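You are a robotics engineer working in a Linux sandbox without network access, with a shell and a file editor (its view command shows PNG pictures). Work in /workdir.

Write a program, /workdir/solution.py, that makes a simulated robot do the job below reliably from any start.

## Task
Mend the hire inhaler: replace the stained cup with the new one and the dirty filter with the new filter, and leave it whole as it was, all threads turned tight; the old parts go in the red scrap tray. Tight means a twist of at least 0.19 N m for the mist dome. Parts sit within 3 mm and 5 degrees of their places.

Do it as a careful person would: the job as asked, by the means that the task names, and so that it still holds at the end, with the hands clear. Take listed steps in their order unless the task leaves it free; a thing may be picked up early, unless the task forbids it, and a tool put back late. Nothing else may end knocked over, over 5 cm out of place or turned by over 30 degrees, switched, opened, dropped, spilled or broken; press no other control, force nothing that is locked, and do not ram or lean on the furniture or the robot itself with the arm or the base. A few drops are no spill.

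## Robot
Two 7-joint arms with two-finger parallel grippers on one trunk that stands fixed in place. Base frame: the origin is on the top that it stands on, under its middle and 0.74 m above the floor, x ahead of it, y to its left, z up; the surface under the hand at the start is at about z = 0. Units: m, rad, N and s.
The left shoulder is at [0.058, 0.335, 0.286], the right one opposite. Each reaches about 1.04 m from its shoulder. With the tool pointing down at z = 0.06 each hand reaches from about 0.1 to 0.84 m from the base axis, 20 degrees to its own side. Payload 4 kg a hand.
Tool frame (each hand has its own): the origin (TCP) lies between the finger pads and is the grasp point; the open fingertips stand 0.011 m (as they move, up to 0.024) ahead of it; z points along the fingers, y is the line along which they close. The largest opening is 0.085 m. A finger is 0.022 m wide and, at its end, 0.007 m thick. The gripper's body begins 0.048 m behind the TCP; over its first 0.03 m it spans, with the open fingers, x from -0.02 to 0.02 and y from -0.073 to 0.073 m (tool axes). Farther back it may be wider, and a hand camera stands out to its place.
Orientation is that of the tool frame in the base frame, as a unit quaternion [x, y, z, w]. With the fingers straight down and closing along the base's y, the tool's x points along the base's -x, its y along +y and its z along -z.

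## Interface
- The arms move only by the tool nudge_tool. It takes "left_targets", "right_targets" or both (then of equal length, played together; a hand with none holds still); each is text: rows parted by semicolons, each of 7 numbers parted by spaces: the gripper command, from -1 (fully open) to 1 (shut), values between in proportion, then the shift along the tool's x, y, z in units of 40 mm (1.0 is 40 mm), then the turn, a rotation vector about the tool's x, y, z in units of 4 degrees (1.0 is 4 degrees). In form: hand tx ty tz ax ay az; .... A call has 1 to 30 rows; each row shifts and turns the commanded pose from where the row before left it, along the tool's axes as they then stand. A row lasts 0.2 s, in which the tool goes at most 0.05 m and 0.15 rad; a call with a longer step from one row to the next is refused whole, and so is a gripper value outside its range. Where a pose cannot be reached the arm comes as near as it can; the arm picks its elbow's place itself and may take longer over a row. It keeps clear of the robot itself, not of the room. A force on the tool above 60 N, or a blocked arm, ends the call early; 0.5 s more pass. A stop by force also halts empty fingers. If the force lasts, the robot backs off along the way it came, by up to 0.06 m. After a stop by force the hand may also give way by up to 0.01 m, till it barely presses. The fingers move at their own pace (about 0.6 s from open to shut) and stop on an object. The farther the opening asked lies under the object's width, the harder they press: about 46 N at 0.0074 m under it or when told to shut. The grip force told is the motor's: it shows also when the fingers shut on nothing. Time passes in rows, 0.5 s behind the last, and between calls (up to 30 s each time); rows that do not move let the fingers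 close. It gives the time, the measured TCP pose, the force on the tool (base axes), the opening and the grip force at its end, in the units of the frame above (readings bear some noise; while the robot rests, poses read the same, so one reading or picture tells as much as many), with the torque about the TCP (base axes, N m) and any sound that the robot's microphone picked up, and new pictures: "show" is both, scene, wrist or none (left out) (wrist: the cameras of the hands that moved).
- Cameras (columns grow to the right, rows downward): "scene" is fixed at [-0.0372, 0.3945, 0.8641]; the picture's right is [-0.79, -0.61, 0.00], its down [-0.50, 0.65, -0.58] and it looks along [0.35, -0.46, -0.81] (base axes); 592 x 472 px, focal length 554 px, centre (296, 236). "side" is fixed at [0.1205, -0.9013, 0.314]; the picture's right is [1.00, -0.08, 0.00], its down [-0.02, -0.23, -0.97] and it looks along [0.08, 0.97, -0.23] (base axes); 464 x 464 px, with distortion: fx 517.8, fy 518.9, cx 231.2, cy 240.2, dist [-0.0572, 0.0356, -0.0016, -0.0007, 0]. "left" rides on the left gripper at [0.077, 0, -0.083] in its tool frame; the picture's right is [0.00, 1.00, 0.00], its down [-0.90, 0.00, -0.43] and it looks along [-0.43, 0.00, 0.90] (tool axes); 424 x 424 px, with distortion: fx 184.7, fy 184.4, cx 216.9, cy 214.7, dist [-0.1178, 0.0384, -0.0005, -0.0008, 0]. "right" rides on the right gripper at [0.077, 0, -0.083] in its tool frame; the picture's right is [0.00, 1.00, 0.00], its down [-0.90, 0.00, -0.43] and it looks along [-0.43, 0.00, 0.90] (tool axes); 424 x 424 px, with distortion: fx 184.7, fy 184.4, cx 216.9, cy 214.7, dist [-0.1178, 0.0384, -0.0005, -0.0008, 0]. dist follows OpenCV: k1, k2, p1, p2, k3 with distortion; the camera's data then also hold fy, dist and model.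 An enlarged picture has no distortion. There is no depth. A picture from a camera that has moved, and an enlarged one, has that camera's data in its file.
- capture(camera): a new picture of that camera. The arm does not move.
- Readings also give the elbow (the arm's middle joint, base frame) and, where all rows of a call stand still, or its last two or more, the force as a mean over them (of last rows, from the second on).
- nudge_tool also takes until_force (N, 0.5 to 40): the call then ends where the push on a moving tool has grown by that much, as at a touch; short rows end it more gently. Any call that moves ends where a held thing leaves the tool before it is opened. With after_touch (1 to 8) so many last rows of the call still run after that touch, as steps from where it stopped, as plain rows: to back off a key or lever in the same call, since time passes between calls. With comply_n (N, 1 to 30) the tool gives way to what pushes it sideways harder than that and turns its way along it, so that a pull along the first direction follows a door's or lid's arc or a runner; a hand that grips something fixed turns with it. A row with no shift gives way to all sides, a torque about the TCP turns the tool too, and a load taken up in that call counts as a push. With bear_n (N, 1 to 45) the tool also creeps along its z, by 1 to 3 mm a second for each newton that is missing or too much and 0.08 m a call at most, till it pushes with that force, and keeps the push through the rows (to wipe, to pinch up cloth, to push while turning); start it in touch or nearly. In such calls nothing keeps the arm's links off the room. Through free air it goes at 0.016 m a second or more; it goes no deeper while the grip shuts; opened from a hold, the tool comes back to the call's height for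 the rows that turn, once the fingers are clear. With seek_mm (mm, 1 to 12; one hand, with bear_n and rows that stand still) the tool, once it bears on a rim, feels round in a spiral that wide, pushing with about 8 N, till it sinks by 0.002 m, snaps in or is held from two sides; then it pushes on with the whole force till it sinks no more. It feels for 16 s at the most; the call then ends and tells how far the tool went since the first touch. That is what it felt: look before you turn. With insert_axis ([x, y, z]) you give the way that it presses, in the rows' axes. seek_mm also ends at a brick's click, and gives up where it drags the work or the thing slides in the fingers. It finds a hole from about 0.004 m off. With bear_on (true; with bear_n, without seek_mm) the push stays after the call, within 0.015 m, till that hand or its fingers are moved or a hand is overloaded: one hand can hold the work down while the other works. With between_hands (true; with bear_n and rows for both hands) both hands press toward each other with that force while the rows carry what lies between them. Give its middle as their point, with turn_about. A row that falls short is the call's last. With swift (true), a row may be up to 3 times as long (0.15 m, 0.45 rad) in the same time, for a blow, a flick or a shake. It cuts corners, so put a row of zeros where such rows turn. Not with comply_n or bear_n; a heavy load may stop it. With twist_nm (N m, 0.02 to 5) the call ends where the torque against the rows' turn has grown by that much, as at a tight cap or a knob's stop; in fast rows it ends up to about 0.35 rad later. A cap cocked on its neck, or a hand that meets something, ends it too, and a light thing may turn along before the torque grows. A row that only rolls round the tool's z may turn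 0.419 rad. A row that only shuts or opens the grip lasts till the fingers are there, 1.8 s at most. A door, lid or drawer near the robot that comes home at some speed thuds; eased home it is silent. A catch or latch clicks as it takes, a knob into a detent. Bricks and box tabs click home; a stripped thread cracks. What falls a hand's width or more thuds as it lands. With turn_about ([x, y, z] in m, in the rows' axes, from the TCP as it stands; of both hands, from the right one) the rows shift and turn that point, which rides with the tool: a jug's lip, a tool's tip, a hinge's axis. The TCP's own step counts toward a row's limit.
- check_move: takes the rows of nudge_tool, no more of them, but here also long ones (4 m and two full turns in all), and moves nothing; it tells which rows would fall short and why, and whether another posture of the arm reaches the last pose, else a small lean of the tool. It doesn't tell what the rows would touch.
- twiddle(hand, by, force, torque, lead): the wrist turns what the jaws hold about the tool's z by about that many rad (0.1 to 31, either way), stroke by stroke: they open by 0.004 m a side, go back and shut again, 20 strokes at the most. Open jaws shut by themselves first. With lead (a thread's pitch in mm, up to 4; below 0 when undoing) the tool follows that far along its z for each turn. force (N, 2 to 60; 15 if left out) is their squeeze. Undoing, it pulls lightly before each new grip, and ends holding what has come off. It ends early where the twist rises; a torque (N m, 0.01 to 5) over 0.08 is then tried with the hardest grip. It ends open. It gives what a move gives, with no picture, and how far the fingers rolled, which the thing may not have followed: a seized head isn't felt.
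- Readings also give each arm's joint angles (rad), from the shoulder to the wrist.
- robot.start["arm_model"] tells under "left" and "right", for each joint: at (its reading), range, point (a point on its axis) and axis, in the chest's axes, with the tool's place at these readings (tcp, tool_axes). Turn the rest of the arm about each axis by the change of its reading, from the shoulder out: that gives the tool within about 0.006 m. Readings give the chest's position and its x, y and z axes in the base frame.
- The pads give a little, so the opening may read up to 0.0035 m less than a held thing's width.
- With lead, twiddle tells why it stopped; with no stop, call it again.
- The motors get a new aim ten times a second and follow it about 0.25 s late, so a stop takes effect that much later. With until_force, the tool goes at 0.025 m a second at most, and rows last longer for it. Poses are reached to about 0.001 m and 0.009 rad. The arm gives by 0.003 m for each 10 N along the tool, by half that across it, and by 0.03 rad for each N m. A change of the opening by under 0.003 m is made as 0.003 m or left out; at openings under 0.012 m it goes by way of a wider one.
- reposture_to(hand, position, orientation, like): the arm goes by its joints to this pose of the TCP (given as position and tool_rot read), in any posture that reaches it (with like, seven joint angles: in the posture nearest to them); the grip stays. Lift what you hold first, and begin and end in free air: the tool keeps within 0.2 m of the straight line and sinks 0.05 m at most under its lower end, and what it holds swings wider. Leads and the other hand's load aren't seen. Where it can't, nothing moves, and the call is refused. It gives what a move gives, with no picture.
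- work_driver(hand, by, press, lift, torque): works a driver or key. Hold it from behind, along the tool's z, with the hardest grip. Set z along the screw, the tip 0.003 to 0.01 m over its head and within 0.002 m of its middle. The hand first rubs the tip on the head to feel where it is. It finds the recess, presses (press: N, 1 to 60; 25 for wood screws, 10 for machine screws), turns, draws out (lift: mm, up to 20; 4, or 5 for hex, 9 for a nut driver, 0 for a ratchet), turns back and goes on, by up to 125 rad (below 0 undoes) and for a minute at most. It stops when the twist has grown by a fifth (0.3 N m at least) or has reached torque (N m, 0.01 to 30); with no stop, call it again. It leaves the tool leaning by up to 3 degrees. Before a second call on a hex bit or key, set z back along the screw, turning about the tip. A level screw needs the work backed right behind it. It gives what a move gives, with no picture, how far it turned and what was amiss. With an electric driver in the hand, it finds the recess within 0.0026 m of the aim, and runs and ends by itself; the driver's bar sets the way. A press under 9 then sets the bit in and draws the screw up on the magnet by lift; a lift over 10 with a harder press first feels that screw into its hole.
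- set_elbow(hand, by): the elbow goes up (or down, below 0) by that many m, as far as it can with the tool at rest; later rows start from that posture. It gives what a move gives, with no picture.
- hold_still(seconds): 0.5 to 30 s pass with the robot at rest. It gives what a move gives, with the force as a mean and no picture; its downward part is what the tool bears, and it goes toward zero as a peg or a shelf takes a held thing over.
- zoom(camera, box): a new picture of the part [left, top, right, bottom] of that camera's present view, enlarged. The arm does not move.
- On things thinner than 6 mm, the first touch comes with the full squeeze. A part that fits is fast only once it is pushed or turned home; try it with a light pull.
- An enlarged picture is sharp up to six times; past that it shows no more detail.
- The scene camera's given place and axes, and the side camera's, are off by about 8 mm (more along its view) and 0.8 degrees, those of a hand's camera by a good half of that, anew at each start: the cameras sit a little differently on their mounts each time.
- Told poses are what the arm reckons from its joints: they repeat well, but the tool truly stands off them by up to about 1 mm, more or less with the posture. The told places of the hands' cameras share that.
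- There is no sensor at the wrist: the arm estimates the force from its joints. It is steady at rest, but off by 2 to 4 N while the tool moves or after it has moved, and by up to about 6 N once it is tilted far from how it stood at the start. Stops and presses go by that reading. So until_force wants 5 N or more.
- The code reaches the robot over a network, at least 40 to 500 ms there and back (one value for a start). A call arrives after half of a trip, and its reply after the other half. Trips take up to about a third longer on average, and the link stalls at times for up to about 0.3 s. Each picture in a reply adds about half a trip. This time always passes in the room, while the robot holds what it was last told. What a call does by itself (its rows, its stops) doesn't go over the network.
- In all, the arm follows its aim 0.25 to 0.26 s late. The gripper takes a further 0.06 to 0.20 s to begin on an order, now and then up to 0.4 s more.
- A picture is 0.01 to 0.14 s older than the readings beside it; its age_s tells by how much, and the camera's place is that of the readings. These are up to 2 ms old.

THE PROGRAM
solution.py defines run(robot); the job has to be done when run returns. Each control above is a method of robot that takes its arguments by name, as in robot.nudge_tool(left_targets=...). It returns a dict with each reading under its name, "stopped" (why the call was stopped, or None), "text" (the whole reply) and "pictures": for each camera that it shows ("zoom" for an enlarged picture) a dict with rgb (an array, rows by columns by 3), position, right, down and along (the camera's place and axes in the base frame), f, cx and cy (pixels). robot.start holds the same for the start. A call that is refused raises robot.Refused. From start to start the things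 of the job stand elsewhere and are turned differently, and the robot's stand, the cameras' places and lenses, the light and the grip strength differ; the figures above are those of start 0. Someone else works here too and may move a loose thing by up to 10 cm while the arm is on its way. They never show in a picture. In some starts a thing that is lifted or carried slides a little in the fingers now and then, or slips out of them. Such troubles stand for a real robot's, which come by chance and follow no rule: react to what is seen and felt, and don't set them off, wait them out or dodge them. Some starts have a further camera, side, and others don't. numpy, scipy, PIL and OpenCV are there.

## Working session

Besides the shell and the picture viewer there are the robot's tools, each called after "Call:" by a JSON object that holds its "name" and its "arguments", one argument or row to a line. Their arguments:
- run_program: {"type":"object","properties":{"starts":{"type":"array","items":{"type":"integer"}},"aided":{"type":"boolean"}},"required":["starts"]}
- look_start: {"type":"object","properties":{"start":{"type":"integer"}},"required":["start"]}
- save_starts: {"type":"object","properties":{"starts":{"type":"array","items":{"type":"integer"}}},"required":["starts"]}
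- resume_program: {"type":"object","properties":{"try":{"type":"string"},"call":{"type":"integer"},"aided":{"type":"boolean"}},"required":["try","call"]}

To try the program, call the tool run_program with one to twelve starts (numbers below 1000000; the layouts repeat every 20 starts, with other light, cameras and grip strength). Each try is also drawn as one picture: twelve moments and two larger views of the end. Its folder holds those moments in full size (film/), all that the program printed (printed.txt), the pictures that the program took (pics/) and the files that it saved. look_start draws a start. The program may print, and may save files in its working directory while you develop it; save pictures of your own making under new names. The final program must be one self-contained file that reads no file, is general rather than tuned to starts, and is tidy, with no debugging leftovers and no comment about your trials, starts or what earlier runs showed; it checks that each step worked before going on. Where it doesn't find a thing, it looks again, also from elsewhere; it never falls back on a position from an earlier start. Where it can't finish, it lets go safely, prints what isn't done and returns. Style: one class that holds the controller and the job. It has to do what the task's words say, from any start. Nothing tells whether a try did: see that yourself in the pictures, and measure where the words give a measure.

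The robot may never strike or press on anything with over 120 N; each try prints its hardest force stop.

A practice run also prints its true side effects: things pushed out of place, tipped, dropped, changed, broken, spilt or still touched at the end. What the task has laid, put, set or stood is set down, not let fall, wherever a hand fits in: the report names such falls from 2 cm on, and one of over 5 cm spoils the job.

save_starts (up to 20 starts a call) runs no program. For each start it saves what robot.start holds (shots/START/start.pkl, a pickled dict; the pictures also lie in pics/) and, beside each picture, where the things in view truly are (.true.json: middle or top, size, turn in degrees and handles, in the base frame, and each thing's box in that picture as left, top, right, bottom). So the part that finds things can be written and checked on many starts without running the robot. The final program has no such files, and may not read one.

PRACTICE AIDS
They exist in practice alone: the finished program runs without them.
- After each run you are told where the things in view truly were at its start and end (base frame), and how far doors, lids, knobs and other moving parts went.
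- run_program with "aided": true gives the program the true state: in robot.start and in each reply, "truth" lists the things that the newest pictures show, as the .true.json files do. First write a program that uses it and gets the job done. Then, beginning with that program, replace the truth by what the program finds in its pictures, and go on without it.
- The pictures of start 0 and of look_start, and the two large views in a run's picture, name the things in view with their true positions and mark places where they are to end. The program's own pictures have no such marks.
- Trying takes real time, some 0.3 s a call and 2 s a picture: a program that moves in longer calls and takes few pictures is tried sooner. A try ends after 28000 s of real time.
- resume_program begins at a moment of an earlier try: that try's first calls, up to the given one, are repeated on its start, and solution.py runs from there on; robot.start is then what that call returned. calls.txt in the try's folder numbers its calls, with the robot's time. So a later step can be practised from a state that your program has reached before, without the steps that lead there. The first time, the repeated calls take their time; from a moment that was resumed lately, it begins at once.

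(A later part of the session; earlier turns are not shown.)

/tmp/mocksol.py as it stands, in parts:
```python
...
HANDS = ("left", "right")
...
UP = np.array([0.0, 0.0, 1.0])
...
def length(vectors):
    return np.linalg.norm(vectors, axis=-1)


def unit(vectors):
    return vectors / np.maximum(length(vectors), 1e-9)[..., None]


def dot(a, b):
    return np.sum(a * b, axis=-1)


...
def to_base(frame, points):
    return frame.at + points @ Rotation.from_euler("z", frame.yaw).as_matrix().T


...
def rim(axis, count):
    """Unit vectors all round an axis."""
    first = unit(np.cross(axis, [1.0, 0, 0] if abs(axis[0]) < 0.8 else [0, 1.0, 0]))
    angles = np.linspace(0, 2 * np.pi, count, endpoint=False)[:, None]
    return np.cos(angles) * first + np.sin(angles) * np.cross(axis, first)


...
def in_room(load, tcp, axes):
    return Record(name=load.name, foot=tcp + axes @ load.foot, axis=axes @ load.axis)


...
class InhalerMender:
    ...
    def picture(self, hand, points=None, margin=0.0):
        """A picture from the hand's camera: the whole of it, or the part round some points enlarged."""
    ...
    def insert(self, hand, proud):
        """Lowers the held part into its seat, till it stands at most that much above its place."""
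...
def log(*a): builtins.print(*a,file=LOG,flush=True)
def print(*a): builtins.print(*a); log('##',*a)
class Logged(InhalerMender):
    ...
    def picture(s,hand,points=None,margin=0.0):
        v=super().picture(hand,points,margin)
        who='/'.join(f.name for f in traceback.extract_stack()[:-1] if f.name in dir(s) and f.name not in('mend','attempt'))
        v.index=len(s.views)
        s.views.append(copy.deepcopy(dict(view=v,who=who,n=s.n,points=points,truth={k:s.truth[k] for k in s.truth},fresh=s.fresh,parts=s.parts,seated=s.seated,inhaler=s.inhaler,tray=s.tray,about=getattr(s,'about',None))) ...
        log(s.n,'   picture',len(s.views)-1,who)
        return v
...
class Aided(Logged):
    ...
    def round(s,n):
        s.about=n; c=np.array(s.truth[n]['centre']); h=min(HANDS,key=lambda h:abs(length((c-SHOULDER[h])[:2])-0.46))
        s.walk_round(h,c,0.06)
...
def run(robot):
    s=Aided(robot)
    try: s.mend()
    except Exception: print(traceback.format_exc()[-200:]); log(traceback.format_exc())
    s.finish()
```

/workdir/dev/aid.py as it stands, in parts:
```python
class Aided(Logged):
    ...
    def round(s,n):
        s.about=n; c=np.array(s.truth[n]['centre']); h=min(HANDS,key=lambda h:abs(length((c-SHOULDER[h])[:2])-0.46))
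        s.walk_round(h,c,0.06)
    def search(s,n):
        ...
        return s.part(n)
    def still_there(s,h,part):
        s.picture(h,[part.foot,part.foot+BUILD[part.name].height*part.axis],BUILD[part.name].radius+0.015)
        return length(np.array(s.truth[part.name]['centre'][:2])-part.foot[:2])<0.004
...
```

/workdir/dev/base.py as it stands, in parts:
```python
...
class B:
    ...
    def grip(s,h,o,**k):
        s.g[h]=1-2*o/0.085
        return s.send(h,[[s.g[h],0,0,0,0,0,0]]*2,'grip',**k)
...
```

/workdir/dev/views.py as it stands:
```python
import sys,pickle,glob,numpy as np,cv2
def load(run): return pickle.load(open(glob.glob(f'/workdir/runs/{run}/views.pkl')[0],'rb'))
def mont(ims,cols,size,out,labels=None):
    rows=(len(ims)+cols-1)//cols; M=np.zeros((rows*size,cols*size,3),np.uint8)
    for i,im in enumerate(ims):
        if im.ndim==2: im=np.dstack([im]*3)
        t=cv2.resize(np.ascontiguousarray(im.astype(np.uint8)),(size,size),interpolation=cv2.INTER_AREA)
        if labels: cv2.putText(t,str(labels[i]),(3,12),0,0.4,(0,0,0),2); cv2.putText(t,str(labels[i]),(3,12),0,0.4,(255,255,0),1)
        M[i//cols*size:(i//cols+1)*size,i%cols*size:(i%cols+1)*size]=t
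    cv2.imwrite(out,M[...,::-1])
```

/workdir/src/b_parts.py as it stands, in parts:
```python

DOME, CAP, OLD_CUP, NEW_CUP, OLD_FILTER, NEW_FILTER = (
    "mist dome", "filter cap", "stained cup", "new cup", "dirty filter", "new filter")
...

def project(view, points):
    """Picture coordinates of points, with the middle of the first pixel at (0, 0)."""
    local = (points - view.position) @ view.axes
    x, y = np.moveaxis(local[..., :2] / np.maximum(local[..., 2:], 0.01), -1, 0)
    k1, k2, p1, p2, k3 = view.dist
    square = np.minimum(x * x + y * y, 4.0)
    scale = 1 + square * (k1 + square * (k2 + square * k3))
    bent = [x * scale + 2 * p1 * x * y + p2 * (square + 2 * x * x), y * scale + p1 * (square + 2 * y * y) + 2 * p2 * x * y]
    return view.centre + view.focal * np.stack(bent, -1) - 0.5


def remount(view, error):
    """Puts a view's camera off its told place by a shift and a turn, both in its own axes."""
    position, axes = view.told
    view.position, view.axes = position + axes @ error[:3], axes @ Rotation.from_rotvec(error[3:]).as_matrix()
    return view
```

```bash
cd /workdir && python3 - <<'E'
p='src/b_parts.py'; s=open(p).read()
a=s.index('def project(view')
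vision=s[a:]; s=s[:a].rstrip()+'\n'
a=s.index('DOME, CAP, OLD_CUP'); b=s.index('YAWS = ')
s=s[:a]+'''DOME, CAP, OLD_CUP, NEW_CUP, OLD_FILTER, NEW_FILTER, WELL, SOCKET = (
    "mist dome", "filter cap", "stained cup", "new cup", "dirty filter", "new filter", "cup's well", "filter's socket")

# The round things, measured from the foot along the axis. Solids: radius, lowest and highest level.
# Rings: radius, level, whether seen from the side, and from which end they are seen. Tips: the level of the
# fingertips in a grip. Shut: the opening asked for it. Sits: the foot's height in its seat. Mouth: where it enters.
CUP = dict(radius=0.018, height=0.038, solids=[(0.018, 0, 0.038)],
           rings=[(0.018, 0.038, 1, 1), (0.016, 0.038, 0, 1), (0.018, 0, 1, -1)],
           tips=0.0245, shut=0.031, seat=WELL, sits=0.052, mouth=0.074)
FILTER = dict(radius=0.0085, height=0.028, solids=[(0.0085, 0, 0.028)], rings=[(0.0085, 0.028, 1, 1), (0.0085, 0, 1, -1)],
              tips=0.0145, shut=0.009, seat=SOCKET, sits=0.052, mouth=0.064)
BUILD = {
    DOME: Record(radius=0.0285, height=0.084, solids=[(0.0285, 0, 0.044), (0.0145, 0.044, 0.084)],
                 rings=[(0.0145, 0.084, 1, 1), (0.0105, 0.084, 0, 1), (0.0285, 0, 1, -1)],
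                 tips=0.020, shut=0.0, seat=WELL, sits=0.062, mouth=0.09),
    CAP: Record(radius=0.017, height=0.031, solids=[(0.017, 0, 0.031)],
                rings=[(0.017, 0.031, 1, 1), (0.017, 0, 1, -1), (0.013, 0, 0, -1)],
                tips=0.005, shut=0.0, seat=SOCKET, sits=0.055, mouth=0.08),
    OLD_CUP: Record(**CUP), NEW_CUP: Record(**CUP), OLD_FILTER: Record(**FILTER), NEW_FILTER: Record(**FILTER),
    WELL: Record(at=np.array([-0.045, 0.005, 0]), radius=0.029, height=0.074, solids=[(0.029, 0.05, 0.062), (0.024, 0.062, 0.074)],
                 rings=[(0.029, 0.062, 1, 1), (0.024, 0.074, 1, 1), (0.0205, 0.074, 0, 1)]),
    SOCKET: Record(at=np.array([0.06, 0.005, 0]), radius=0.017, height=0.064, solids=[(0.017, 0.05, 0.055), (0.0125, 0.055, 0.064)],
                   rings=[(0.017, 0.055, 1, 1), (0.0125, 0.064, 1, 1), (0.0095, 0.064, 0, 1)]),
}
'''+s[b:]
open(p,'w').write(s)
open('src/b_vision.py','w').write('\n\n'+vision+'''

def edge_field(rgb):
    """Each pixel's edge as a vector at twice the angle of its normal, and near unit length where the edge is clear."""
    image = cv2.GaussianBlur(np.log(rgb.astype(np.float32) + 20), (0, 0), 1.2)
    grey = image.mean(-1, keepdims=True)
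    down, right = np.gradient(np.dstack([grey, 1.5 * (image - grey)]), axis=(0, 1))
    field = ((right + 1j * down) ** 2).sum(-1)
    field *= (abs(field) / 0.02 ** 2) ** 0.15 / (abs(field) + 0.004 ** 2)
    return np.dstack([field.real, field.imag]).astype(np.float32)


def sample(image, pixels):
    """An image's values at picture coordinates, and 0 outside it."""
    grid = pixels.reshape(-1, pixels.shape[-2], 2).astype(np.float32)
    return cv2.remap(image, grid, None, cv2.INTER_LINEAR).reshape(pixels.shape[:-1] + image.shape[2:])


def outline(build, feet, axes, eye):
    """Short strokes along the edges of a round thing in many poses: their middles, and their spans (0 if hidden)."""
    along = dot(eye - feet, axes)[:, None]
    toward = eye - feet - along * axes
    away, toward = length(toward)[:, None], unit(toward)[:, None]
    feet, axes, across = feet[:, None], axes[:, None], np.cross(axes[:, None], toward)
    angles = np.linspace(-np.pi, np.pi, 40, endpoint=False)[:, None]
    middles, spans = [], []
    for radius, level, side, end in build.rings:
        seen = (side * (away * np.cos(angles.T) - radius) > 0) | (end * (along - level) > 0)
        middles.append(feet + level * axes + radius * (np.cos(angles) * toward + np.sin(angles) * across))
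        spans.append(seen[..., None] * 2 * np.pi * radius / len(angles) * (np.cos(angles) * across - np.sin(angles) * toward))
    for radius, low, high in build.solids:
        cos = np.minimum(radius / away, 1)[..., None]
        for side in (-1, 1):
            middles.append(feet + np.linspace(low, high, 17)[1::2, None] * axes + radius * (cos * toward + side * np.sqrt(1 - cos ** 2) * across))
            spans.append(np.repeat((cos < 1) * (high - low) / 8 * axes, 8, axis=1))
    return np.concatenate(middles, 1), np.concatenate(spans, 1)


def edge_match(view, field, build, feet, axes):
    """For each pose of a round thing, the share of its outline that runs along edges of the picture."""
    middles, spans = outline(build, feet, axes, view.position)
    pixels = project(view, middles)
    right, down = np.moveaxis(project(view, middles + 0.01 * spans) - pixels, -1, 0)
    sizes = np.hypot(right, down) + 1e-9
    normals = np.stack([down ** 2 - right ** 2, -2 * right * down], -1) / sizes[..., None]
    return dot(sample(field, pixels), normals).sum(1) / sizes.sum(1)


def fit(views, guesses, reach, swing=0.0, normal=None):
    """The pose near some guesses that suits the views best. With a normal, it only slides and turns in that plane."""
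    build, chance = BUILD[guesses[0].name], np.random.default_rng(0)
    fields = [edge_field(view.rgb) for view in views]
    axes = np.array([guess.axis for guess in guesses])
    centres = np.array([guess.foot for guess in guesses]) + build.height / 2 * axes
    about = np.eye(3) if normal is None else np.outer(normal, normal)
    within = np.eye(3) if normal is None else np.eye(3) - about
    count, turning = 2400, swing > 0
    for blur in np.geomspace(0.0016, 0.0001, 9):
        centres, axes = (np.repeat(values, count // len(values), axis=0) for values in (centres, axes))
        centres = centres + chance.uniform(-reach, reach, centres.shape) @ within
        axes = Rotation.from_rotvec(chance.uniform(-swing, swing, axes.shape) @ about).apply(axes)
        feet = centres - build.height / 2 * axes
        blurs = [blur * view.focal[0] / length(centres[0] - view.position) for view in views]
        matches = np.mean([edge_match(view, cv2.GaussianBlur(field, (0, 0), pixels), build, feet, axes)
                           for view, field, pixels in zip(views, fields, blurs)], axis=0)
        best = np.argsort(-matches)[:30]
        centres, axes = centres[best], axes[best]
        count, reach, swing = 600, 1.5 * blur, turning * 3 * blur / build.height
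    return Record(name=guesses[0].name, foot=feet[best[0]], axis=axes[0], match=matches[best[0]])


def mount_error(views, sightings):
    """The camera's error that makes the views agree on where some things stand, those places, and the misses left."""
    heights = np.array([top[2] for top in sightings[0]])

    def misses(unknown):
        tops = np.column_stack([unknown[6:].reshape(-1, 2), heights])
        return np.array([(project(remount(view, unknown[:6]), tops) - seen) * length(tops - view.position)[:, None] / view.focal
                         for view, seen in zip(views, pixels)])

    pixels = [project(view, np.array(tops)) for view, tops in zip(views, sightings)]
    first = np.append(np.zeros(6), np.median(sightings, axis=0)[:, :2])
    best = least_squares(lambda unknown: np.append(misses(unknown) / 0.0004, unknown[:6] / np.repeat([0.005, 0.008], 3)),
                         first, loss="soft_l1", x_scale=0.001).x
    return best[:6], best[6:].reshape(-1, 2), length(misses(best))
''')
E
cat >> dev/views.py <<'E'
import os
def lib():
    src=''.join(open(f).read() for f in sorted(glob.glob('/workdir/src/*.py')))
    open(f'/tmp/lib_{os.getpid()}.py','w').write(src); sys.path.insert(0,'/tmp')
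    m=__import__(f'lib_{os.getpid()}'); np.set_printoptions(precision=2,suppress=True,linewidth=200)
    return {k:v for k,v in vars(m).items() if not k.startswith('__')}
globals().update(lib())
RUNS=[os.path.basename(os.path.dirname(f)) for f in sorted(glob.glob('/workdir/runs/02[0-2]_*/views.pkl'))]
def true_part(v,n):
    t=v['truth'][n]; return Record(name=n,foot=np.array([*t['centre'][:2],t['foot_top_z'][0]]),axis=UP)
def draw(view,parts,im=None,col=(255,0,255)):
    im=view.rgb.copy() if im is None else im
    for p in parts:
        m,s=outline(BUILD[p.name],p.foot[None],p.axis[None],view.position)
        for q in project(view,m[0][length(s[0])>0]): cv2.circle(im,tuple((q*8).round().astype(int).tolist()),10,col,-1,cv2.LINE_AA,3)
    return im
E
cat > dev/t_cal.py <<'E'
from views import *
import time
from multiprocessing import Pool
def one(run):
    V=load(run); out={}
    for h in HANDS:
        vs=[v for v in V if 'circle' in v['who'] and v['view'].hand==h][:6]; S=[]; M=[]; t0=time.time()
        true=[true_part(vs[0],n) for n in (CAP,DOME)]
        for v in vs:
            row=[]
            for p in true:
                f=fit([v['view']],[p],0.016); top=f.foot+BUILD[p.name].height*UP; c=v['view'].position; H=p.foot[2]+BUILD[p.name].height
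                row.append(c+(top-c)*(H-c[2])/(top[2]-c[2])); M.append(f.match)
            S.append(row)
        e,xy,m=mount_error([v['view'] for v in vs],S); out[h]=e
        print(run[-2:],h[0],e[:3]*1e3,np.degrees(e[3:]),((xy-[p.foot[:2] for p in true])*1e3).ravel(),'miss',round(np.median(m)*1e3,2),round(m.max()*1e3,2),'match',np.reshape(M,(6,2)).min(0),round(length(xy[0]-xy[1])*1e3,1),round(time.time()-t0),flush=True)
    return run,out
pickle.dump(dict(Pool(2).map(one,RUNS)),open('/tmp/cal.pkl','wb'))
E
cd dev && OMP_NUM_THREADS=1 python3 t_cal.py
```

```text
41 l [ 3.4  -2.76 10.35] [-0.09  0.14 -0.05] [-0.26  0.08 -0.65 -0.26] miss 0.17 0.45 match [1.61 1.2 ] 104.7 3
21 l [-4.27  1.34 -1.1 ] [-0.03  0.06 -0.16] [-0.71  1.76 -1.24  0.62] miss 0.22 1.4 match [1.6  1.16] 103.9 3
21 r [-3.22 -0.09  1.53] [ 0.06  0.13 -0.06] [ 0.18  1.08 -0.01  0.44] miss 0.18 0.3 match [1.54 0.93] 104.4 3
41 r [ 3.38 -3.47 -4.22] [ 0.25 -0.13  0.01] [-0.05  0.2  -0.25 -0.44] miss 0.19 0.41 match [1.57 1.06] 104.4 3
23 l [-1.63 -2.41 -6.95] [ 0.02  0.31 -0.19] [-0.27  0.7   0.03 -0.45] miss 0.27 0.42 match [1.59 1.06] 103.9 3
43 l [-0.4   3.62 -9.3 ] [-0.    0.09  0.22] [-0.59 -0.23  0.09 -0.45] miss 0.19 0.46 match [1.56 0.96] 104.8 3
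23 r [-3.74 -0.51  0.1 ] [-0.05 -0.8   0.1 ] [-0.13  0.57  0.37 -0.26] miss 0.22 0.45 match [1.58 1.11] 104.2 3
43 r [ 0.18 -4.01  1.79] [ 0.09 -0.06 -0.07] [-0.61  0.23  0.49 -0.69] miss 0.26 1.05 match [1.58 1.04] 104.1 3
50 l [ 3.5   0.46 -8.39] [-0.07  0.14 -0.2 ] [ 0.74 -0.03  0.6   0.35] miss 0.3 0.65 match [1.55 1.  ] 105.0 3
29 l [-2.1   3.86  3.43] [-0.42 -0.07 -0.2 ] [-0.04 -0.03  0.06  0.  ] miss 0.16 0.82 match [1.62 1.12] 105.0 3
50 r [-0.12  0.73  2.33] [-0.21  0.15  0.1 ] [ 0.31 -0.26  0.46  0.37] miss 0.23 1.73 match [1.56 0.98] 105.0 3
29 r [-2.15  2.74  3.43] [-0.46 -0.07 -0.12] [-0.16 -0.35  0.1  -0.45] miss 0.18 0.93 match [1.59 0.95] 104.9 3
60 l [-0.44 -2.25 -3.51] [-0.03 -0.03 -0.34] [-0.05  0.43  0.44 -0.01] miss 0.24 1.38 match [1.58 1.07] 104.2 3
64 l [0.34 0.55 3.61] [ 0.28 -0.1   0.22] [ 0.63 -0.02  0.16  0.37] miss 0.15 1.86 match [1.52 1.04] 104.7 3
60 r [-4.15 -2.47 -2.07] [ 0.12 -0.46 -0.19] [-0.09 -0.96  0.82 -0.99] miss 0.24 0.45 match [1.55 1.06] 104.5 3
64 r [ 3.82 -0.96 -2.34] [ 0.03 -0.36 -0.03] [0.05 0.28 0.39 0.  ] miss 0.21 0.52 match [1.57 0.96] 103.9 3
62 l [2.25 2.42 8.38] [ 0.07  0.35 -0.71] [-0.38  0.99 -0.18  0.31] miss 0.3 1.86 match [1.55 1.02] 104.4 3
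65 l [-2.94  4.93  2.38] [ 0.09 -0.33 -0.07] [-0.27  0.11  0.    0.06] miss 0.16 0.31 match [1.57 1.18] 104.4 3
65 r [-0.72 -1.41 11.19] [-0.33  0.3  -0.49] [-0.35 -0.5  -0.53  1.48] miss 0.27 1.28 match [1.56 0.79] 106.5 3
62 r [-5.52 -3.83  0.45] [0.17 0.27 0.04] [-0.2   0.22 -1.31  1.13] miss 0.24 0.96 match [1.55 0.94] 106.2 3
66 l [-2.23 -1.99  6.73] [-0.21  0.01  0.02] [1.28 0.89 0.31 0.81] miss 0.2 1.19 match [1.53 1.15] 105.0 3
63 l [0.04 1.83 3.2 ] [-0.19  0.16  0.07] [ 0.5  -0.03  0.98  0.08] miss 0.32 0.72 match [1.6  1.05] 105.1 3
66 r [ 1.43 -1.84  1.92] [-0.07 -0.12  0.1 ] [ 0.41  0.3  -0.53 -0.28] miss 0.15 0.34 match [1.58 1.02] 104.5 3
63 r [-2.69 -0.94  4.16] [ 0.06 -0.28  0.14] [-0.33  0.28  0.67 -0.58] miss 0.29 1.21 match [1.56 1.06] 104.2 3
68 l [ 2.83 -2.35  6.44] [-0.59 -0.21  0.4 ] [-0.11 -1.39  0.46 -0.25] miss 0.21 1.25 match [1.59 1.11] 106.2 3
73 l [-1.95  6.85 -9.5 ] [-0.24 -0.06 -0.28] [-0.01  0.35  0.52 -0.43] miss 0.21 0.34 match [1.61 1.16] 104.9 3
68 r [-3.4  -0.09 -0.5 ] [-0.35 -0.31  0.03] [-0.26 -0.8   0.36 -0.83] miss 0.15 1.0 match [1.56 0.99] 105.0 3
73 r [1.29 1.31 6.48] [0.1  0.13 0.14] [ 0.11 -0.24  0.03  0.23] miss 0.29 1.27 match [1.57 0.85] 106.3 3
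71 l [ 3.71 -0.69  5.51] [-0.25 -0.17 -0.27] [-0.44  0.56 -0.51 -0.35] miss 0.26 0.44 match [1.54 1.1 ] 104.3 3
75 l [ 2.21  2.18 -2.86] [-0.04 -0.27  0.01] [ 0.28  0.81 -0.38  0.08] miss 0.17 0.32 match [1.59 1.1 ] 104.3 3
71 r [ 3.89 -0.72 -6.02] [-0.2   0.02  0.13] [-0.61 -0.4  -0.07 -1.3 ] miss 0.28 0.49 match [1.57 0.99] 104.3 3
75 r [-5.41  2.63 -3.98] [-0.06 -0.39 -0.1 ] [-0.31 -0.03  0.57 -0.42] miss 0.2 1.1 match [1.59 0.98] 104.6 3
72 l [ 0.69 -3.9   7.03] [-0.01  0.32  0.34] [-0.24 -0.38 -0.91 -0.52] miss 0.22 1.41 match [1.56 1.12] 105.3 3
78 l [ 1.77 -3.09 -0.35] [-0.16  0.33 -0.14] [-0.59  0.23  0.07 -0.32] miss 0.21 0.39 match [1.53 1.07] 104.3 3
72 r [-1.91 -5.15 -3.7 ] [-0.2   0.45  0.13] [ 1.1   0.24 -0.52 -0.78] miss 0.26 1.09 match [1.54 0.94] 104.5 3
78 r [-0.37  2.82  1.59] [-0.4  -0.29  0.32] [0.6  0.67 0.82 0.06] miss 0.33 1.0 match [1.59 0.98] 104.4 3
```

```bash
cd /workdir/dev && cat >> views.py <<'E'
def cal(run):
    V=load(run); C=pickle.load(open('/tmp/cal.pkl','rb')).get(run)
    for v in V:
        if C: remount(v['view'],C[v['view'].hand])
    return V
def inhaler(v):
    t=v['truth']['hire inhaler']; return Record(at=np.array([*t['centre'][:2],0.]),yaw=np.radians(t['yaw']))
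E
cat > t_rad.py <<'E'
from views import *
import matplotlib; matplotlib.use('Agg'); import matplotlib.pyplot as plt
P={}
for run in RUNS[2:12]:
    V=cal(run)
    for v in V:
        w=v['who']; n=v['about']
        if w.endswith('measure_seat/peer') and n in(NEW_CUP,NEW_FILTER):
            n=BUILD[n].seat; p=Record(name=n,foot=to_base(inhaler(v),BUILD[n].at),axis=UP)
        elif w.endswith('examine/peer'): p=true_part(v,n)
        else: continue
        view=v['view']; top=p.foot+BUILD[n].height*UP
        if unit(view.position-top)[2]<0.97 and 'filter' not in n: continue
        f=fit([view],[p],0.004,0,UP); top=f.foot+BUILD[n].height*UP
        r=np.arange(0.004,0.032,0.00005); pts=top+r[:,None,None]*rim(UP,90)
        im=cv2.GaussianBlur(np.log(view.rgb.astype(np.float32)+20),(0,0),0.8)
        prof=np.median(length(np.gradient(sample(im,project(view,pts)),axis=0)),1)
        P.setdefault(n,[]).append((prof,view.position[2]-top[2]))
fig,ax=plt.subplots(8,1,figsize=(13,13))
for a,(n,L) in zip(ax,P.items()):
    for pr,h in L: a.plot(r*1e3,pr,lw=0.6)
    a.set_ylabel(n); a.set_xticks(range(4,32)); a.grid()
    m=np.median([x[0] for x in L],0); pk=[i for i in range(5,len(m)-5) if m[i]==m[i-5:i+6].max() and m[i]>0.12*m.max()]
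    print(n,r[pk]*1e3,m[pk]/m.max(),np.median([x[1] for x in L]))
plt.tight_layout(); plt.savefig('/tmp/a.png',dpi=75)
E
python3 t_rad.py 2>&1 | tail
```

```text
Traceback (most recent call last):
  File "/workdir/dev/t_rad.py", line 2, in <module>
    import matplotlib; matplotlib.use('Agg'); import matplotlib.pyplot as plt
    ^^^^^^^^^^^^^^^^^
ModuleNotFoundError: No module named 'matplotlib'
```

```bash
cd /workdir/dev && python3 - <<'E'
s=open('t_rad.py').read()
s=s.replace("import matplotlib; matplotlib.use('Agg'); import matplotlib.pyplot as plt\n","I=[]\n").replace("fig,ax=plt.subplots(8,1,figsize=(13,13))\nfor a,(n,L) in zip(ax,P.items()):","for n,L in P.items():")
s=s.replace("    for pr,h in L: a.plot(r*1e3,pr,lw=0.6)\n    a.set_ylabel(n); a.set_xticks(range(4,32)); a.grid()\n","").replace("plt.tight_layout(); plt.savefig('/tmp/a.png',dpi=75)","")
s+='''
V=cal(RUNS[3]); I=[]
for i in (4,6,14,15,20,21,44,45,47):
    v=V[i]; p=true_part(v,DOME)
    if v['view'].load: p=in_room(v['view'].load,v['view'].tcp,v['view'].tool)
    I.append(draw(v['view'],[p]))
mont(I,3,424,'/tmp/a.png')
'''
open('t_rad.py','w').write(s)
E
python3 t_rad.py 2>&1 | tail
```

```text
mist dome [ 4.65  4.95  8.35 10.85 14.45 16.75 18.1  19.2 ] [0.31 0.31 0.34 1.   0.91 0.13 0.13 0.18] 0.12701232012582597
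stained cup [14.6  16.15 17.8  21.35] [0.18 1.   0.54 0.14] 0.1273031975637699
filter cap [ 7.3  15.55 16.85] [0.15 0.23 1.  ] 0.126833241860068
new cup [16.15 17.85] [1.   0.46] 0.1281791716761645
cup's well [ 4.3   4.75  5.3   6.15  7.25  7.7   8.75  9.1   9.7  10.05 10.5  10.85 11.65 12.15 12.7  15.55 16.55 17.8  18.65 19.85 20.65 21.6  22.35 23.55 24.7  25.3  26.5  27.2  28.8  30.05 31.7 ] [0.34 0.3  0.34 0.29 0.34 0.36 0.38 0.39 0.37 0.39 0.41 0.38 0.46 0.44 0.48 0.78 0.7  0.53 0.52 0.71 1.   0.82 0.68 0.96 0.6  0.61 0.71 0.68 0.47 0.42 0.32] 0.12764179741257675
dirty filter [8.7] [1.] 0.1333020109331739
new filter [8.55] [1.] 0.13071377392917194
filter's socket [ 8.35  9.3  10.75 12.65 13.95 15.4  15.85 16.5  17.55 18.55] [0.43 1.   0.15 0.5  0.21 0.12 0.12 0.13 0.18 0.15] 0.1309910860433778
```

View /tmp/a.png

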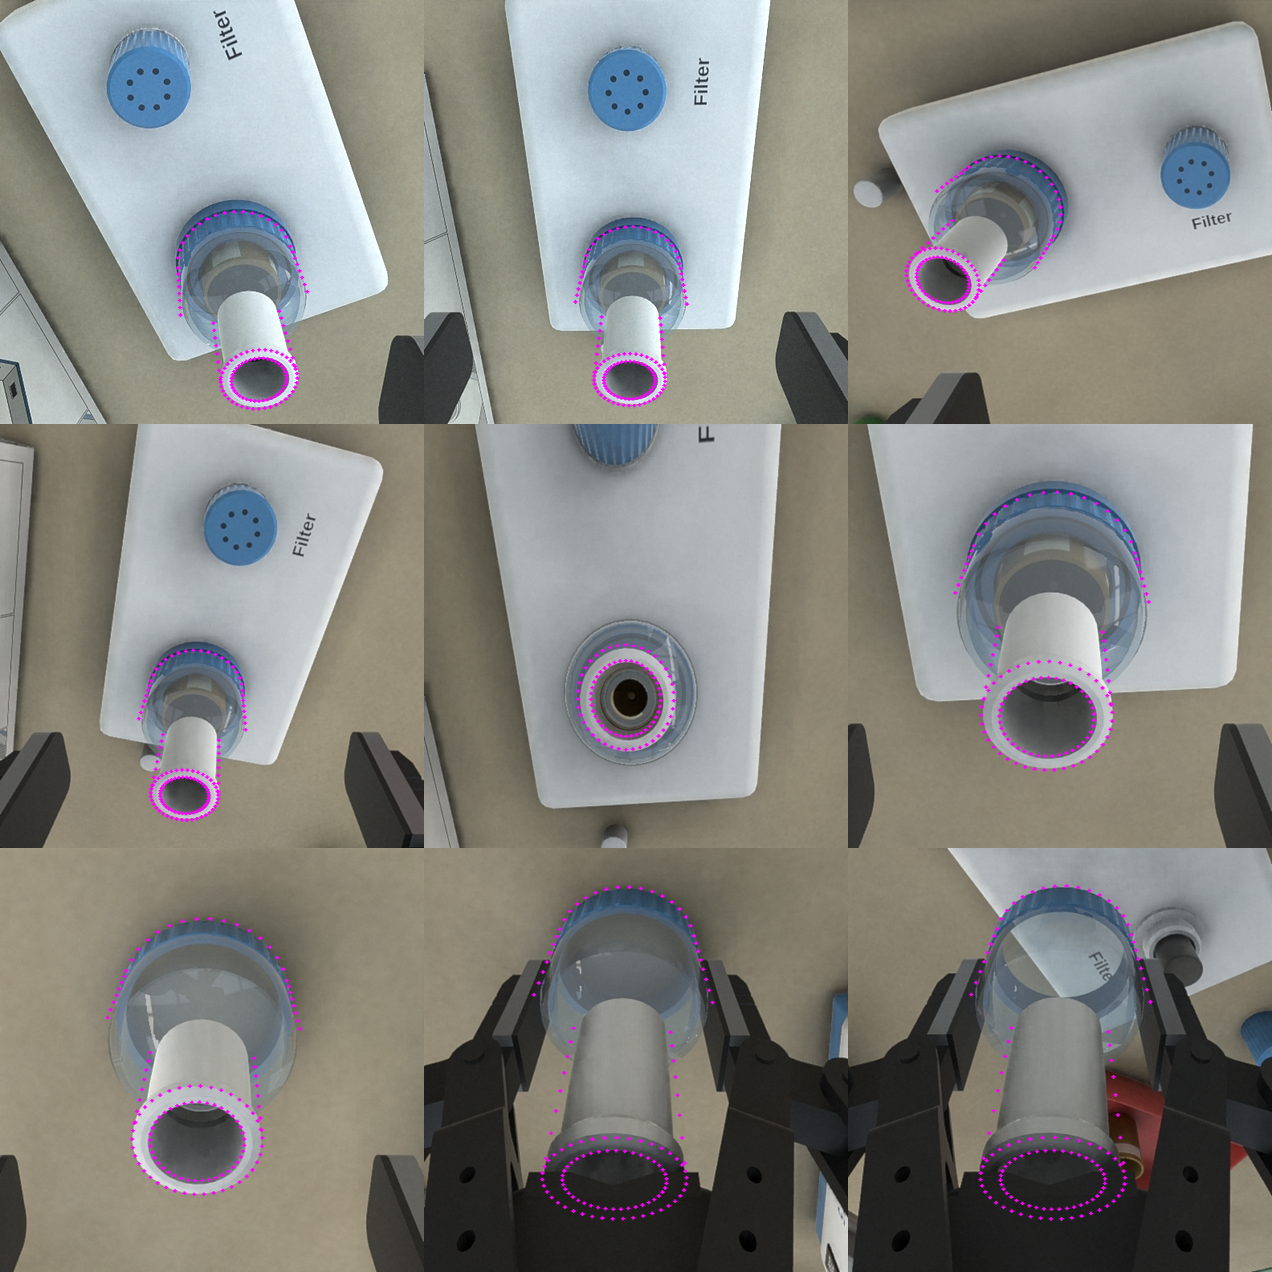

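```bash
cd /workdir/dev && cat > t_map.py <<'E'
from views import *
R=np.arange(0.004,0.032,0.0002); A=np.linspace(-np.pi,np.pi,32,endpoint=False)
acc={}
for run in RUNS[2:10]:
    for v in cal(run):
        w=v['who']; n=v['about']; view=v['view']
        if w.endswith('measure_seat/peer') and n in(NEW_CUP,NEW_FILTER) or (w.endswith('still_there') and n in(OLD_CUP,OLD_FILTER)):
            n=BUILD[n].seat; p=Record(name=n,foot=to_base(inhaler(v),BUILD[n].at),axis=UP)
        elif w.endswith(('examine/peer','still_there','walk_round')) and v['truth'][n]['tilt']<3: p=true_part(v,n)
        else: continue
        f=fit([view],[p],0.001,0,UP); F=edge_field(view.rgb); H=np.arange(BUILD[n].height+0.004,BUILD[n].solids[0][1]-0.004,-0.0004)
        t=unit((view.position-f.foot)*[1,1,0]); a=np.cross(UP,t); d=np.cos(A)[:,None]*t+np.sin(A)[:,None]*a
        P=f.foot+H[:,None,None,None]*UP+R[None,:,None,None]*d
        px=project(view,P); r,dn=np.moveaxis(unit(project(view,P+1e-5*np.cross(UP,d))-px),-1,0)
        m=dot(sample(F,px.reshape(len(H),-1,2)).reshape(px.shape),np.stack([dn**2-r**2,-2*r*dn],-1))
        acc.setdefault(n,[]).append(np.hstack([m[...,abs(A)<1.2].mean(-1),m[...,abs(A)>1.9].mean(-1)]))
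M=np.zeros((1000,1700),np.uint8); x=y=0
for n,L in acc.items():
    m=np.mean(L,0); H=np.arange(BUILD[n].height+0.004,BUILD[n].solids[0][1]-0.004,-0.0004)
    for k,h in enumerate(np.hsplit(m,2)):
        pk=np.argwhere((h==ndimage.maximum_filter(h,(15,9)))&(h>0.55))
        print(n,['near','far'][k],[(round(float(R[j]*1e3),1),round(float(H[i]*1e3),1),round(float(h[i,j]),2)) for i,j in pk])
E
python3 t_map.py
```

```text
mist dome near [(16.2, 87.2, 0.72), (5.6, 86.4, 0.94), (10.8, 84.4, 1.87), (14.4, 83.6, 1.38), (20.0, 83.6, 0.59), (11.2, 77.2, 1.22), (6.0, 75.6, 1.26), (9.0, 73.2, 0.88), (15.4, 72.8, 0.9), (6.2, 68.4, 1.16), (22.2, 66.8, 0.72), (19.8, 61.6, 0.63), (12.2, 61.2, 0.97), (9.8, 56.8, 0.74), (17.0, 55.2, 0.98), (6.4, 54.8, 1.1), (10.0, 52.0, 0.73), (24.2, 50.0, 0.88), (6.6, 48.8, 1.11), (13.2, 45.6, 1.56), (10.2, 45.2, 0.74), (6.6, 43.6, 1.1), (21.8, 43.6, 0.76), (25.8, 39.2, 1.18), (6.8, 38.8, 1.09), (10.6, 38.4, 1.18), (18.6, 36.0, 0.94), (23.2, 30.8, 0.99), (7.0, 30.0, 1.44), (27.6, 24.0, 1.23), (4.0, 23.2, 0.6), (14.6, 23.2, 1.02), (20.0, 21.6, 1.0), (28.2, 17.6, 1.34), (11.6, 14.8, 0.84), (25.0, 14.8, 1.22), (15.4, 7.2, 1.05), (25.8, 6.8, 1.19), (29.8, 6.8, 1.32), (7.6, 3.6, 1.16), (22.0, 3.2, 0.98), (24.4, 2.0, 0.99), (15.0, 0.0, 1.02), (12.2, -2.4, 0.88), (22.8, -4.0, 1.03), (27.2, -4.0, 1.14)]
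mist dome far [(8.4, 88.0, 1.26), (10.8, 84.8, 1.72), (18.2, 84.4, 0.59), (4.6, 84.0, 1.09), (14.4, 84.0, 1.61), (7.8, 79.6, 1.0), (15.2, 78.8, 1.37), (9.2, 77.6, 0.97), (19.2, 77.2, 0.88), (20.0, 72.8, 0.89), (8.4, 72.4, 0.94), (5.2, 70.8, 1.4), (22.2, 69.2, 0.83), (9.2, 64.8, 1.24), (5.6, 62.8, 1.41), (10.6, 62.0, 1.08), (13.4, 61.6, 0.92), (6.0, 57.6, 1.21), (18.0, 57.6, 0.9), (14.0, 56.4, 1.08), (9.8, 55.6, 1.15), (11.4, 52.8, 0.98), (10.4, 50.0, 0.96), (19.2, 48.8, 0.97), (14.8, 47.2, 1.1), (6.6, 46.8, 1.17), (11.0, 40.8, 0.89), (23.0, 40.0, 0.67), (12.8, 38.0, 0.77), (20.8, 37.2, 0.96), (25.6, 35.2, 0.83), (13.2, 34.8, 0.77), (28.2, 34.8, 0.89), (16.2, 34.0, 0.9), (21.4, 32.0, 0.93), (7.6, 30.0, 1.04), (27.8, 26.0, 0.79), (25.6, 22.0, 0.69), (30.6, 21.6, 0.79), (24.4, 16.4, 0.91), (14.8, 15.2, 0.64), (13.2, 12.8, 0.7), (29.4, 12.8, 0.76), (27.4, 9.2, 0.69), (18.8, 7.6, 0.8), (14.0, 4.0, 0.68), (15.6, 4.0, 0.62), (31.2, 1.2, 0.65), (9.4, -4.0, 1.02), (14.6, -4.0, 0.65), (20.0, -4.0, 0.7)]
stained cup near [(17.4, 41.6, 1.95), (20.8, 40.8, 0.65), (17.8, 38.4, 1.94), (16.2, 38.0, 1.93), (27.2, 26.0, 0.96), (19.4, 24.4, 1.83), (24.0, 24.4, 0.77), (28.2, 20.4, 0.96), (18.0, 20.0, 1.74), (29.0, 15.6, 0.97), (29.8, 11.2, 0.96), (26.6, 7.2, 0.73), (31.0, 4.0, 0.96)]
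stained cup far [(13.6, 42.0, 1.11), (20.2, 39.6, 0.61), (16.2, 38.0, 1.8), (17.8, 38.0, 1.93), (18.6, 33.6, 1.91), (23.4, 26.4, 0.75), (24.8, 19.2, 0.73), (28.0, 19.2, 0.98), (17.2, 14.0, 1.07), (29.4, 12.4, 0.97), (15.0, 11.6, 0.81), (17.8, 8.8, 1.06), (16.0, 3.6, 0.84), (21.6, 2.4, 1.41), (28.4, -0.4, 0.62), (19.2, -2.8, 1.04), (16.8, -3.2, 0.82)]
cup's well near [(15.8, 78.0, 0.95), (26.6, 78.0, 0.97), (18.4, 76.8, 0.96), (23.6, 74.4, 0.98), (16.4, 72.8, 0.81), (27.8, 72.4, 0.92), (12.0, 71.6, 0.63), (31.4, 69.6, 0.57), (8.4, 64.8, 0.8), (29.0, 64.4, 0.96), (24.8, 64.0, 0.74), (19.4, 62.8, 1.23), (17.4, 58.0, 1.18), (8.6, 57.6, 0.67), (25.8, 55.2, 0.76), (20.4, 52.8, 0.73), (31.4, 50.0, 1.1), (13.0, 47.6, 0.75), (8.8, 47.2, 0.67), (22.6, 46.4, 0.73)]
cup's well far [(18.4, 78.0, 0.83), (14.8, 76.4, 0.65), (23.6, 74.8, 1.14), (7.0, 74.4, 0.58), (15.6, 71.2, 0.66), (28.2, 69.2, 1.02), (19.8, 68.8, 0.69), (16.2, 67.2, 0.67), (20.8, 61.6, 0.66), (17.6, 60.0, 0.66), (8.8, 58.8, 0.61), (28.2, 56.8, 0.81), (18.0, 56.0, 0.67), (22.4, 52.4, 0.56), (31.8, 52.4, 0.81)]
filter cap near [(16.8, 30.6, 1.53), (19.4, 5.4, 1.24)]
filter cap far [(16.8, 31.0, 1.75), (18.4, 21.4, 1.08), (19.8, 13.0, 1.02), (21.8, -1.0, 0.89)]
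new cup near [(17.6, 40.8, 1.62), (16.2, 38.0, 1.99), (13.8, 33.2, 1.27), (18.2, 19.6, 0.98), (15.4, 9.6, 1.07), (19.2, 7.6, 1.11), (16.4, -0.4, 1.29)]
new cup far [(16.2, 38.0, 1.8), (17.8, 38.0, 1.72), (12.2, 36.0, 0.59), (13.0, 30.4, 0.58), (13.4, 26.8, 0.57), (26.4, 25.6, 0.87), (13.8, 22.0, 0.6), (14.4, 17.6, 0.61), (14.8, 12.8, 0.63), (15.8, 4.4, 0.89), (4.0, -2.0, 0.59)]
dirty filter near [(8.6, 28.4, 1.47), (11.6, 21.2, 0.58), (9.0, 16.8, 1.4), (11.8, 13.6, 0.59), (13.4, 11.6, 0.6), (9.2, 11.2, 1.36), (11.8, 9.2, 0.62), (9.6, 4.4, 1.35)]
dirty filter far [(8.8, 27.2, 1.75), (14.0, -1.6, 0.56)]
filter's socket near [(12.4, 68.0, 0.92), (9.4, 63.6, 1.26), (6.0, 56.4, 0.63), (18.8, 52.4, 0.59), (13.4, 52.0, 0.71), (10.2, 46.0, 0.78), (14.0, 46.0, 0.65)]
filter's socket far [(9.0, 68.0, 0.65), (9.6, 63.2, 0.69), (12.8, 63.2, 0.56), (10.8, 50.4, 0.57)]
new filter near [(8.6, 28.0, 1.11), (9.0, 15.6, 0.73), (9.2, 2.8, 1.04)]
new filter far [(8.6, 28.0, 1.32)]
```

```bash
cd /workdir/dev && cat > /tmp/t.py <<'E'
from views import *
V=cal(RUNS[3]); I=[]
BUILD[NEW_CUP].rings[2]=(0.0165,0,1,-1)
for i,n in ((39,WELL),(26,WELL),(41,WELL),(37,NEW_CUP),(29,OLD_CUP),(51,SOCKET)):
    v=V[i]; w=v['view']
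    p=Record(name=n,foot=to_base(inhaler(v),BUILD[n].at),axis=UP) if n in(WELL,SOCKET) else in_room(w.load,w.tcp,w.tool) if w.load else true_part(v,n)
    I.append(draw(v['view'],[p]))
mont(I,3,500,'/tmp/a.png')
E
PYTHONPATH=. python3 /tmp/t.py
```

```text
Traceback (most recent call last):
  File "/tmp/t.py", line 1, in <module>
    from views import *
  File "/workdir/dev/views.py", line 1, in <module>
    import sys,pickle,glob,numpy as np,cv2
ModuleNotFoundError: No module named 'cv2'
```

View /tmp/a.png

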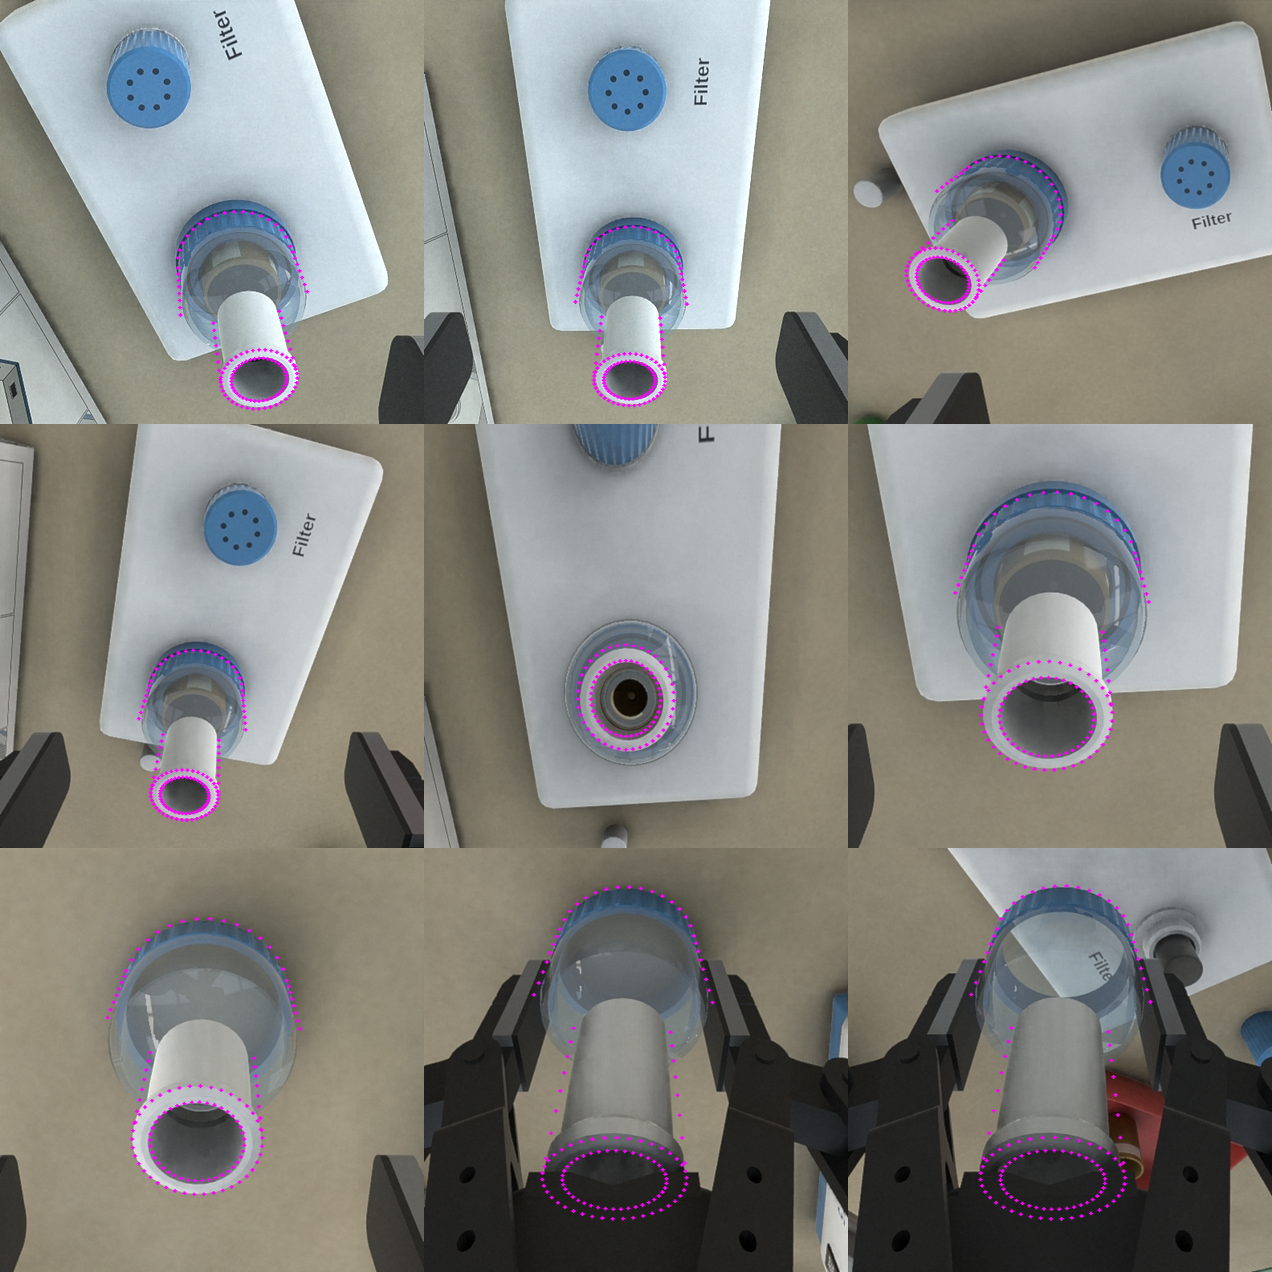

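```bash
cd /workdir/dev && cp /tmp/t.py t.py && sed -i 's/3,500/3,424/' t.py && python3 t.py
```

```text
(no output)
```

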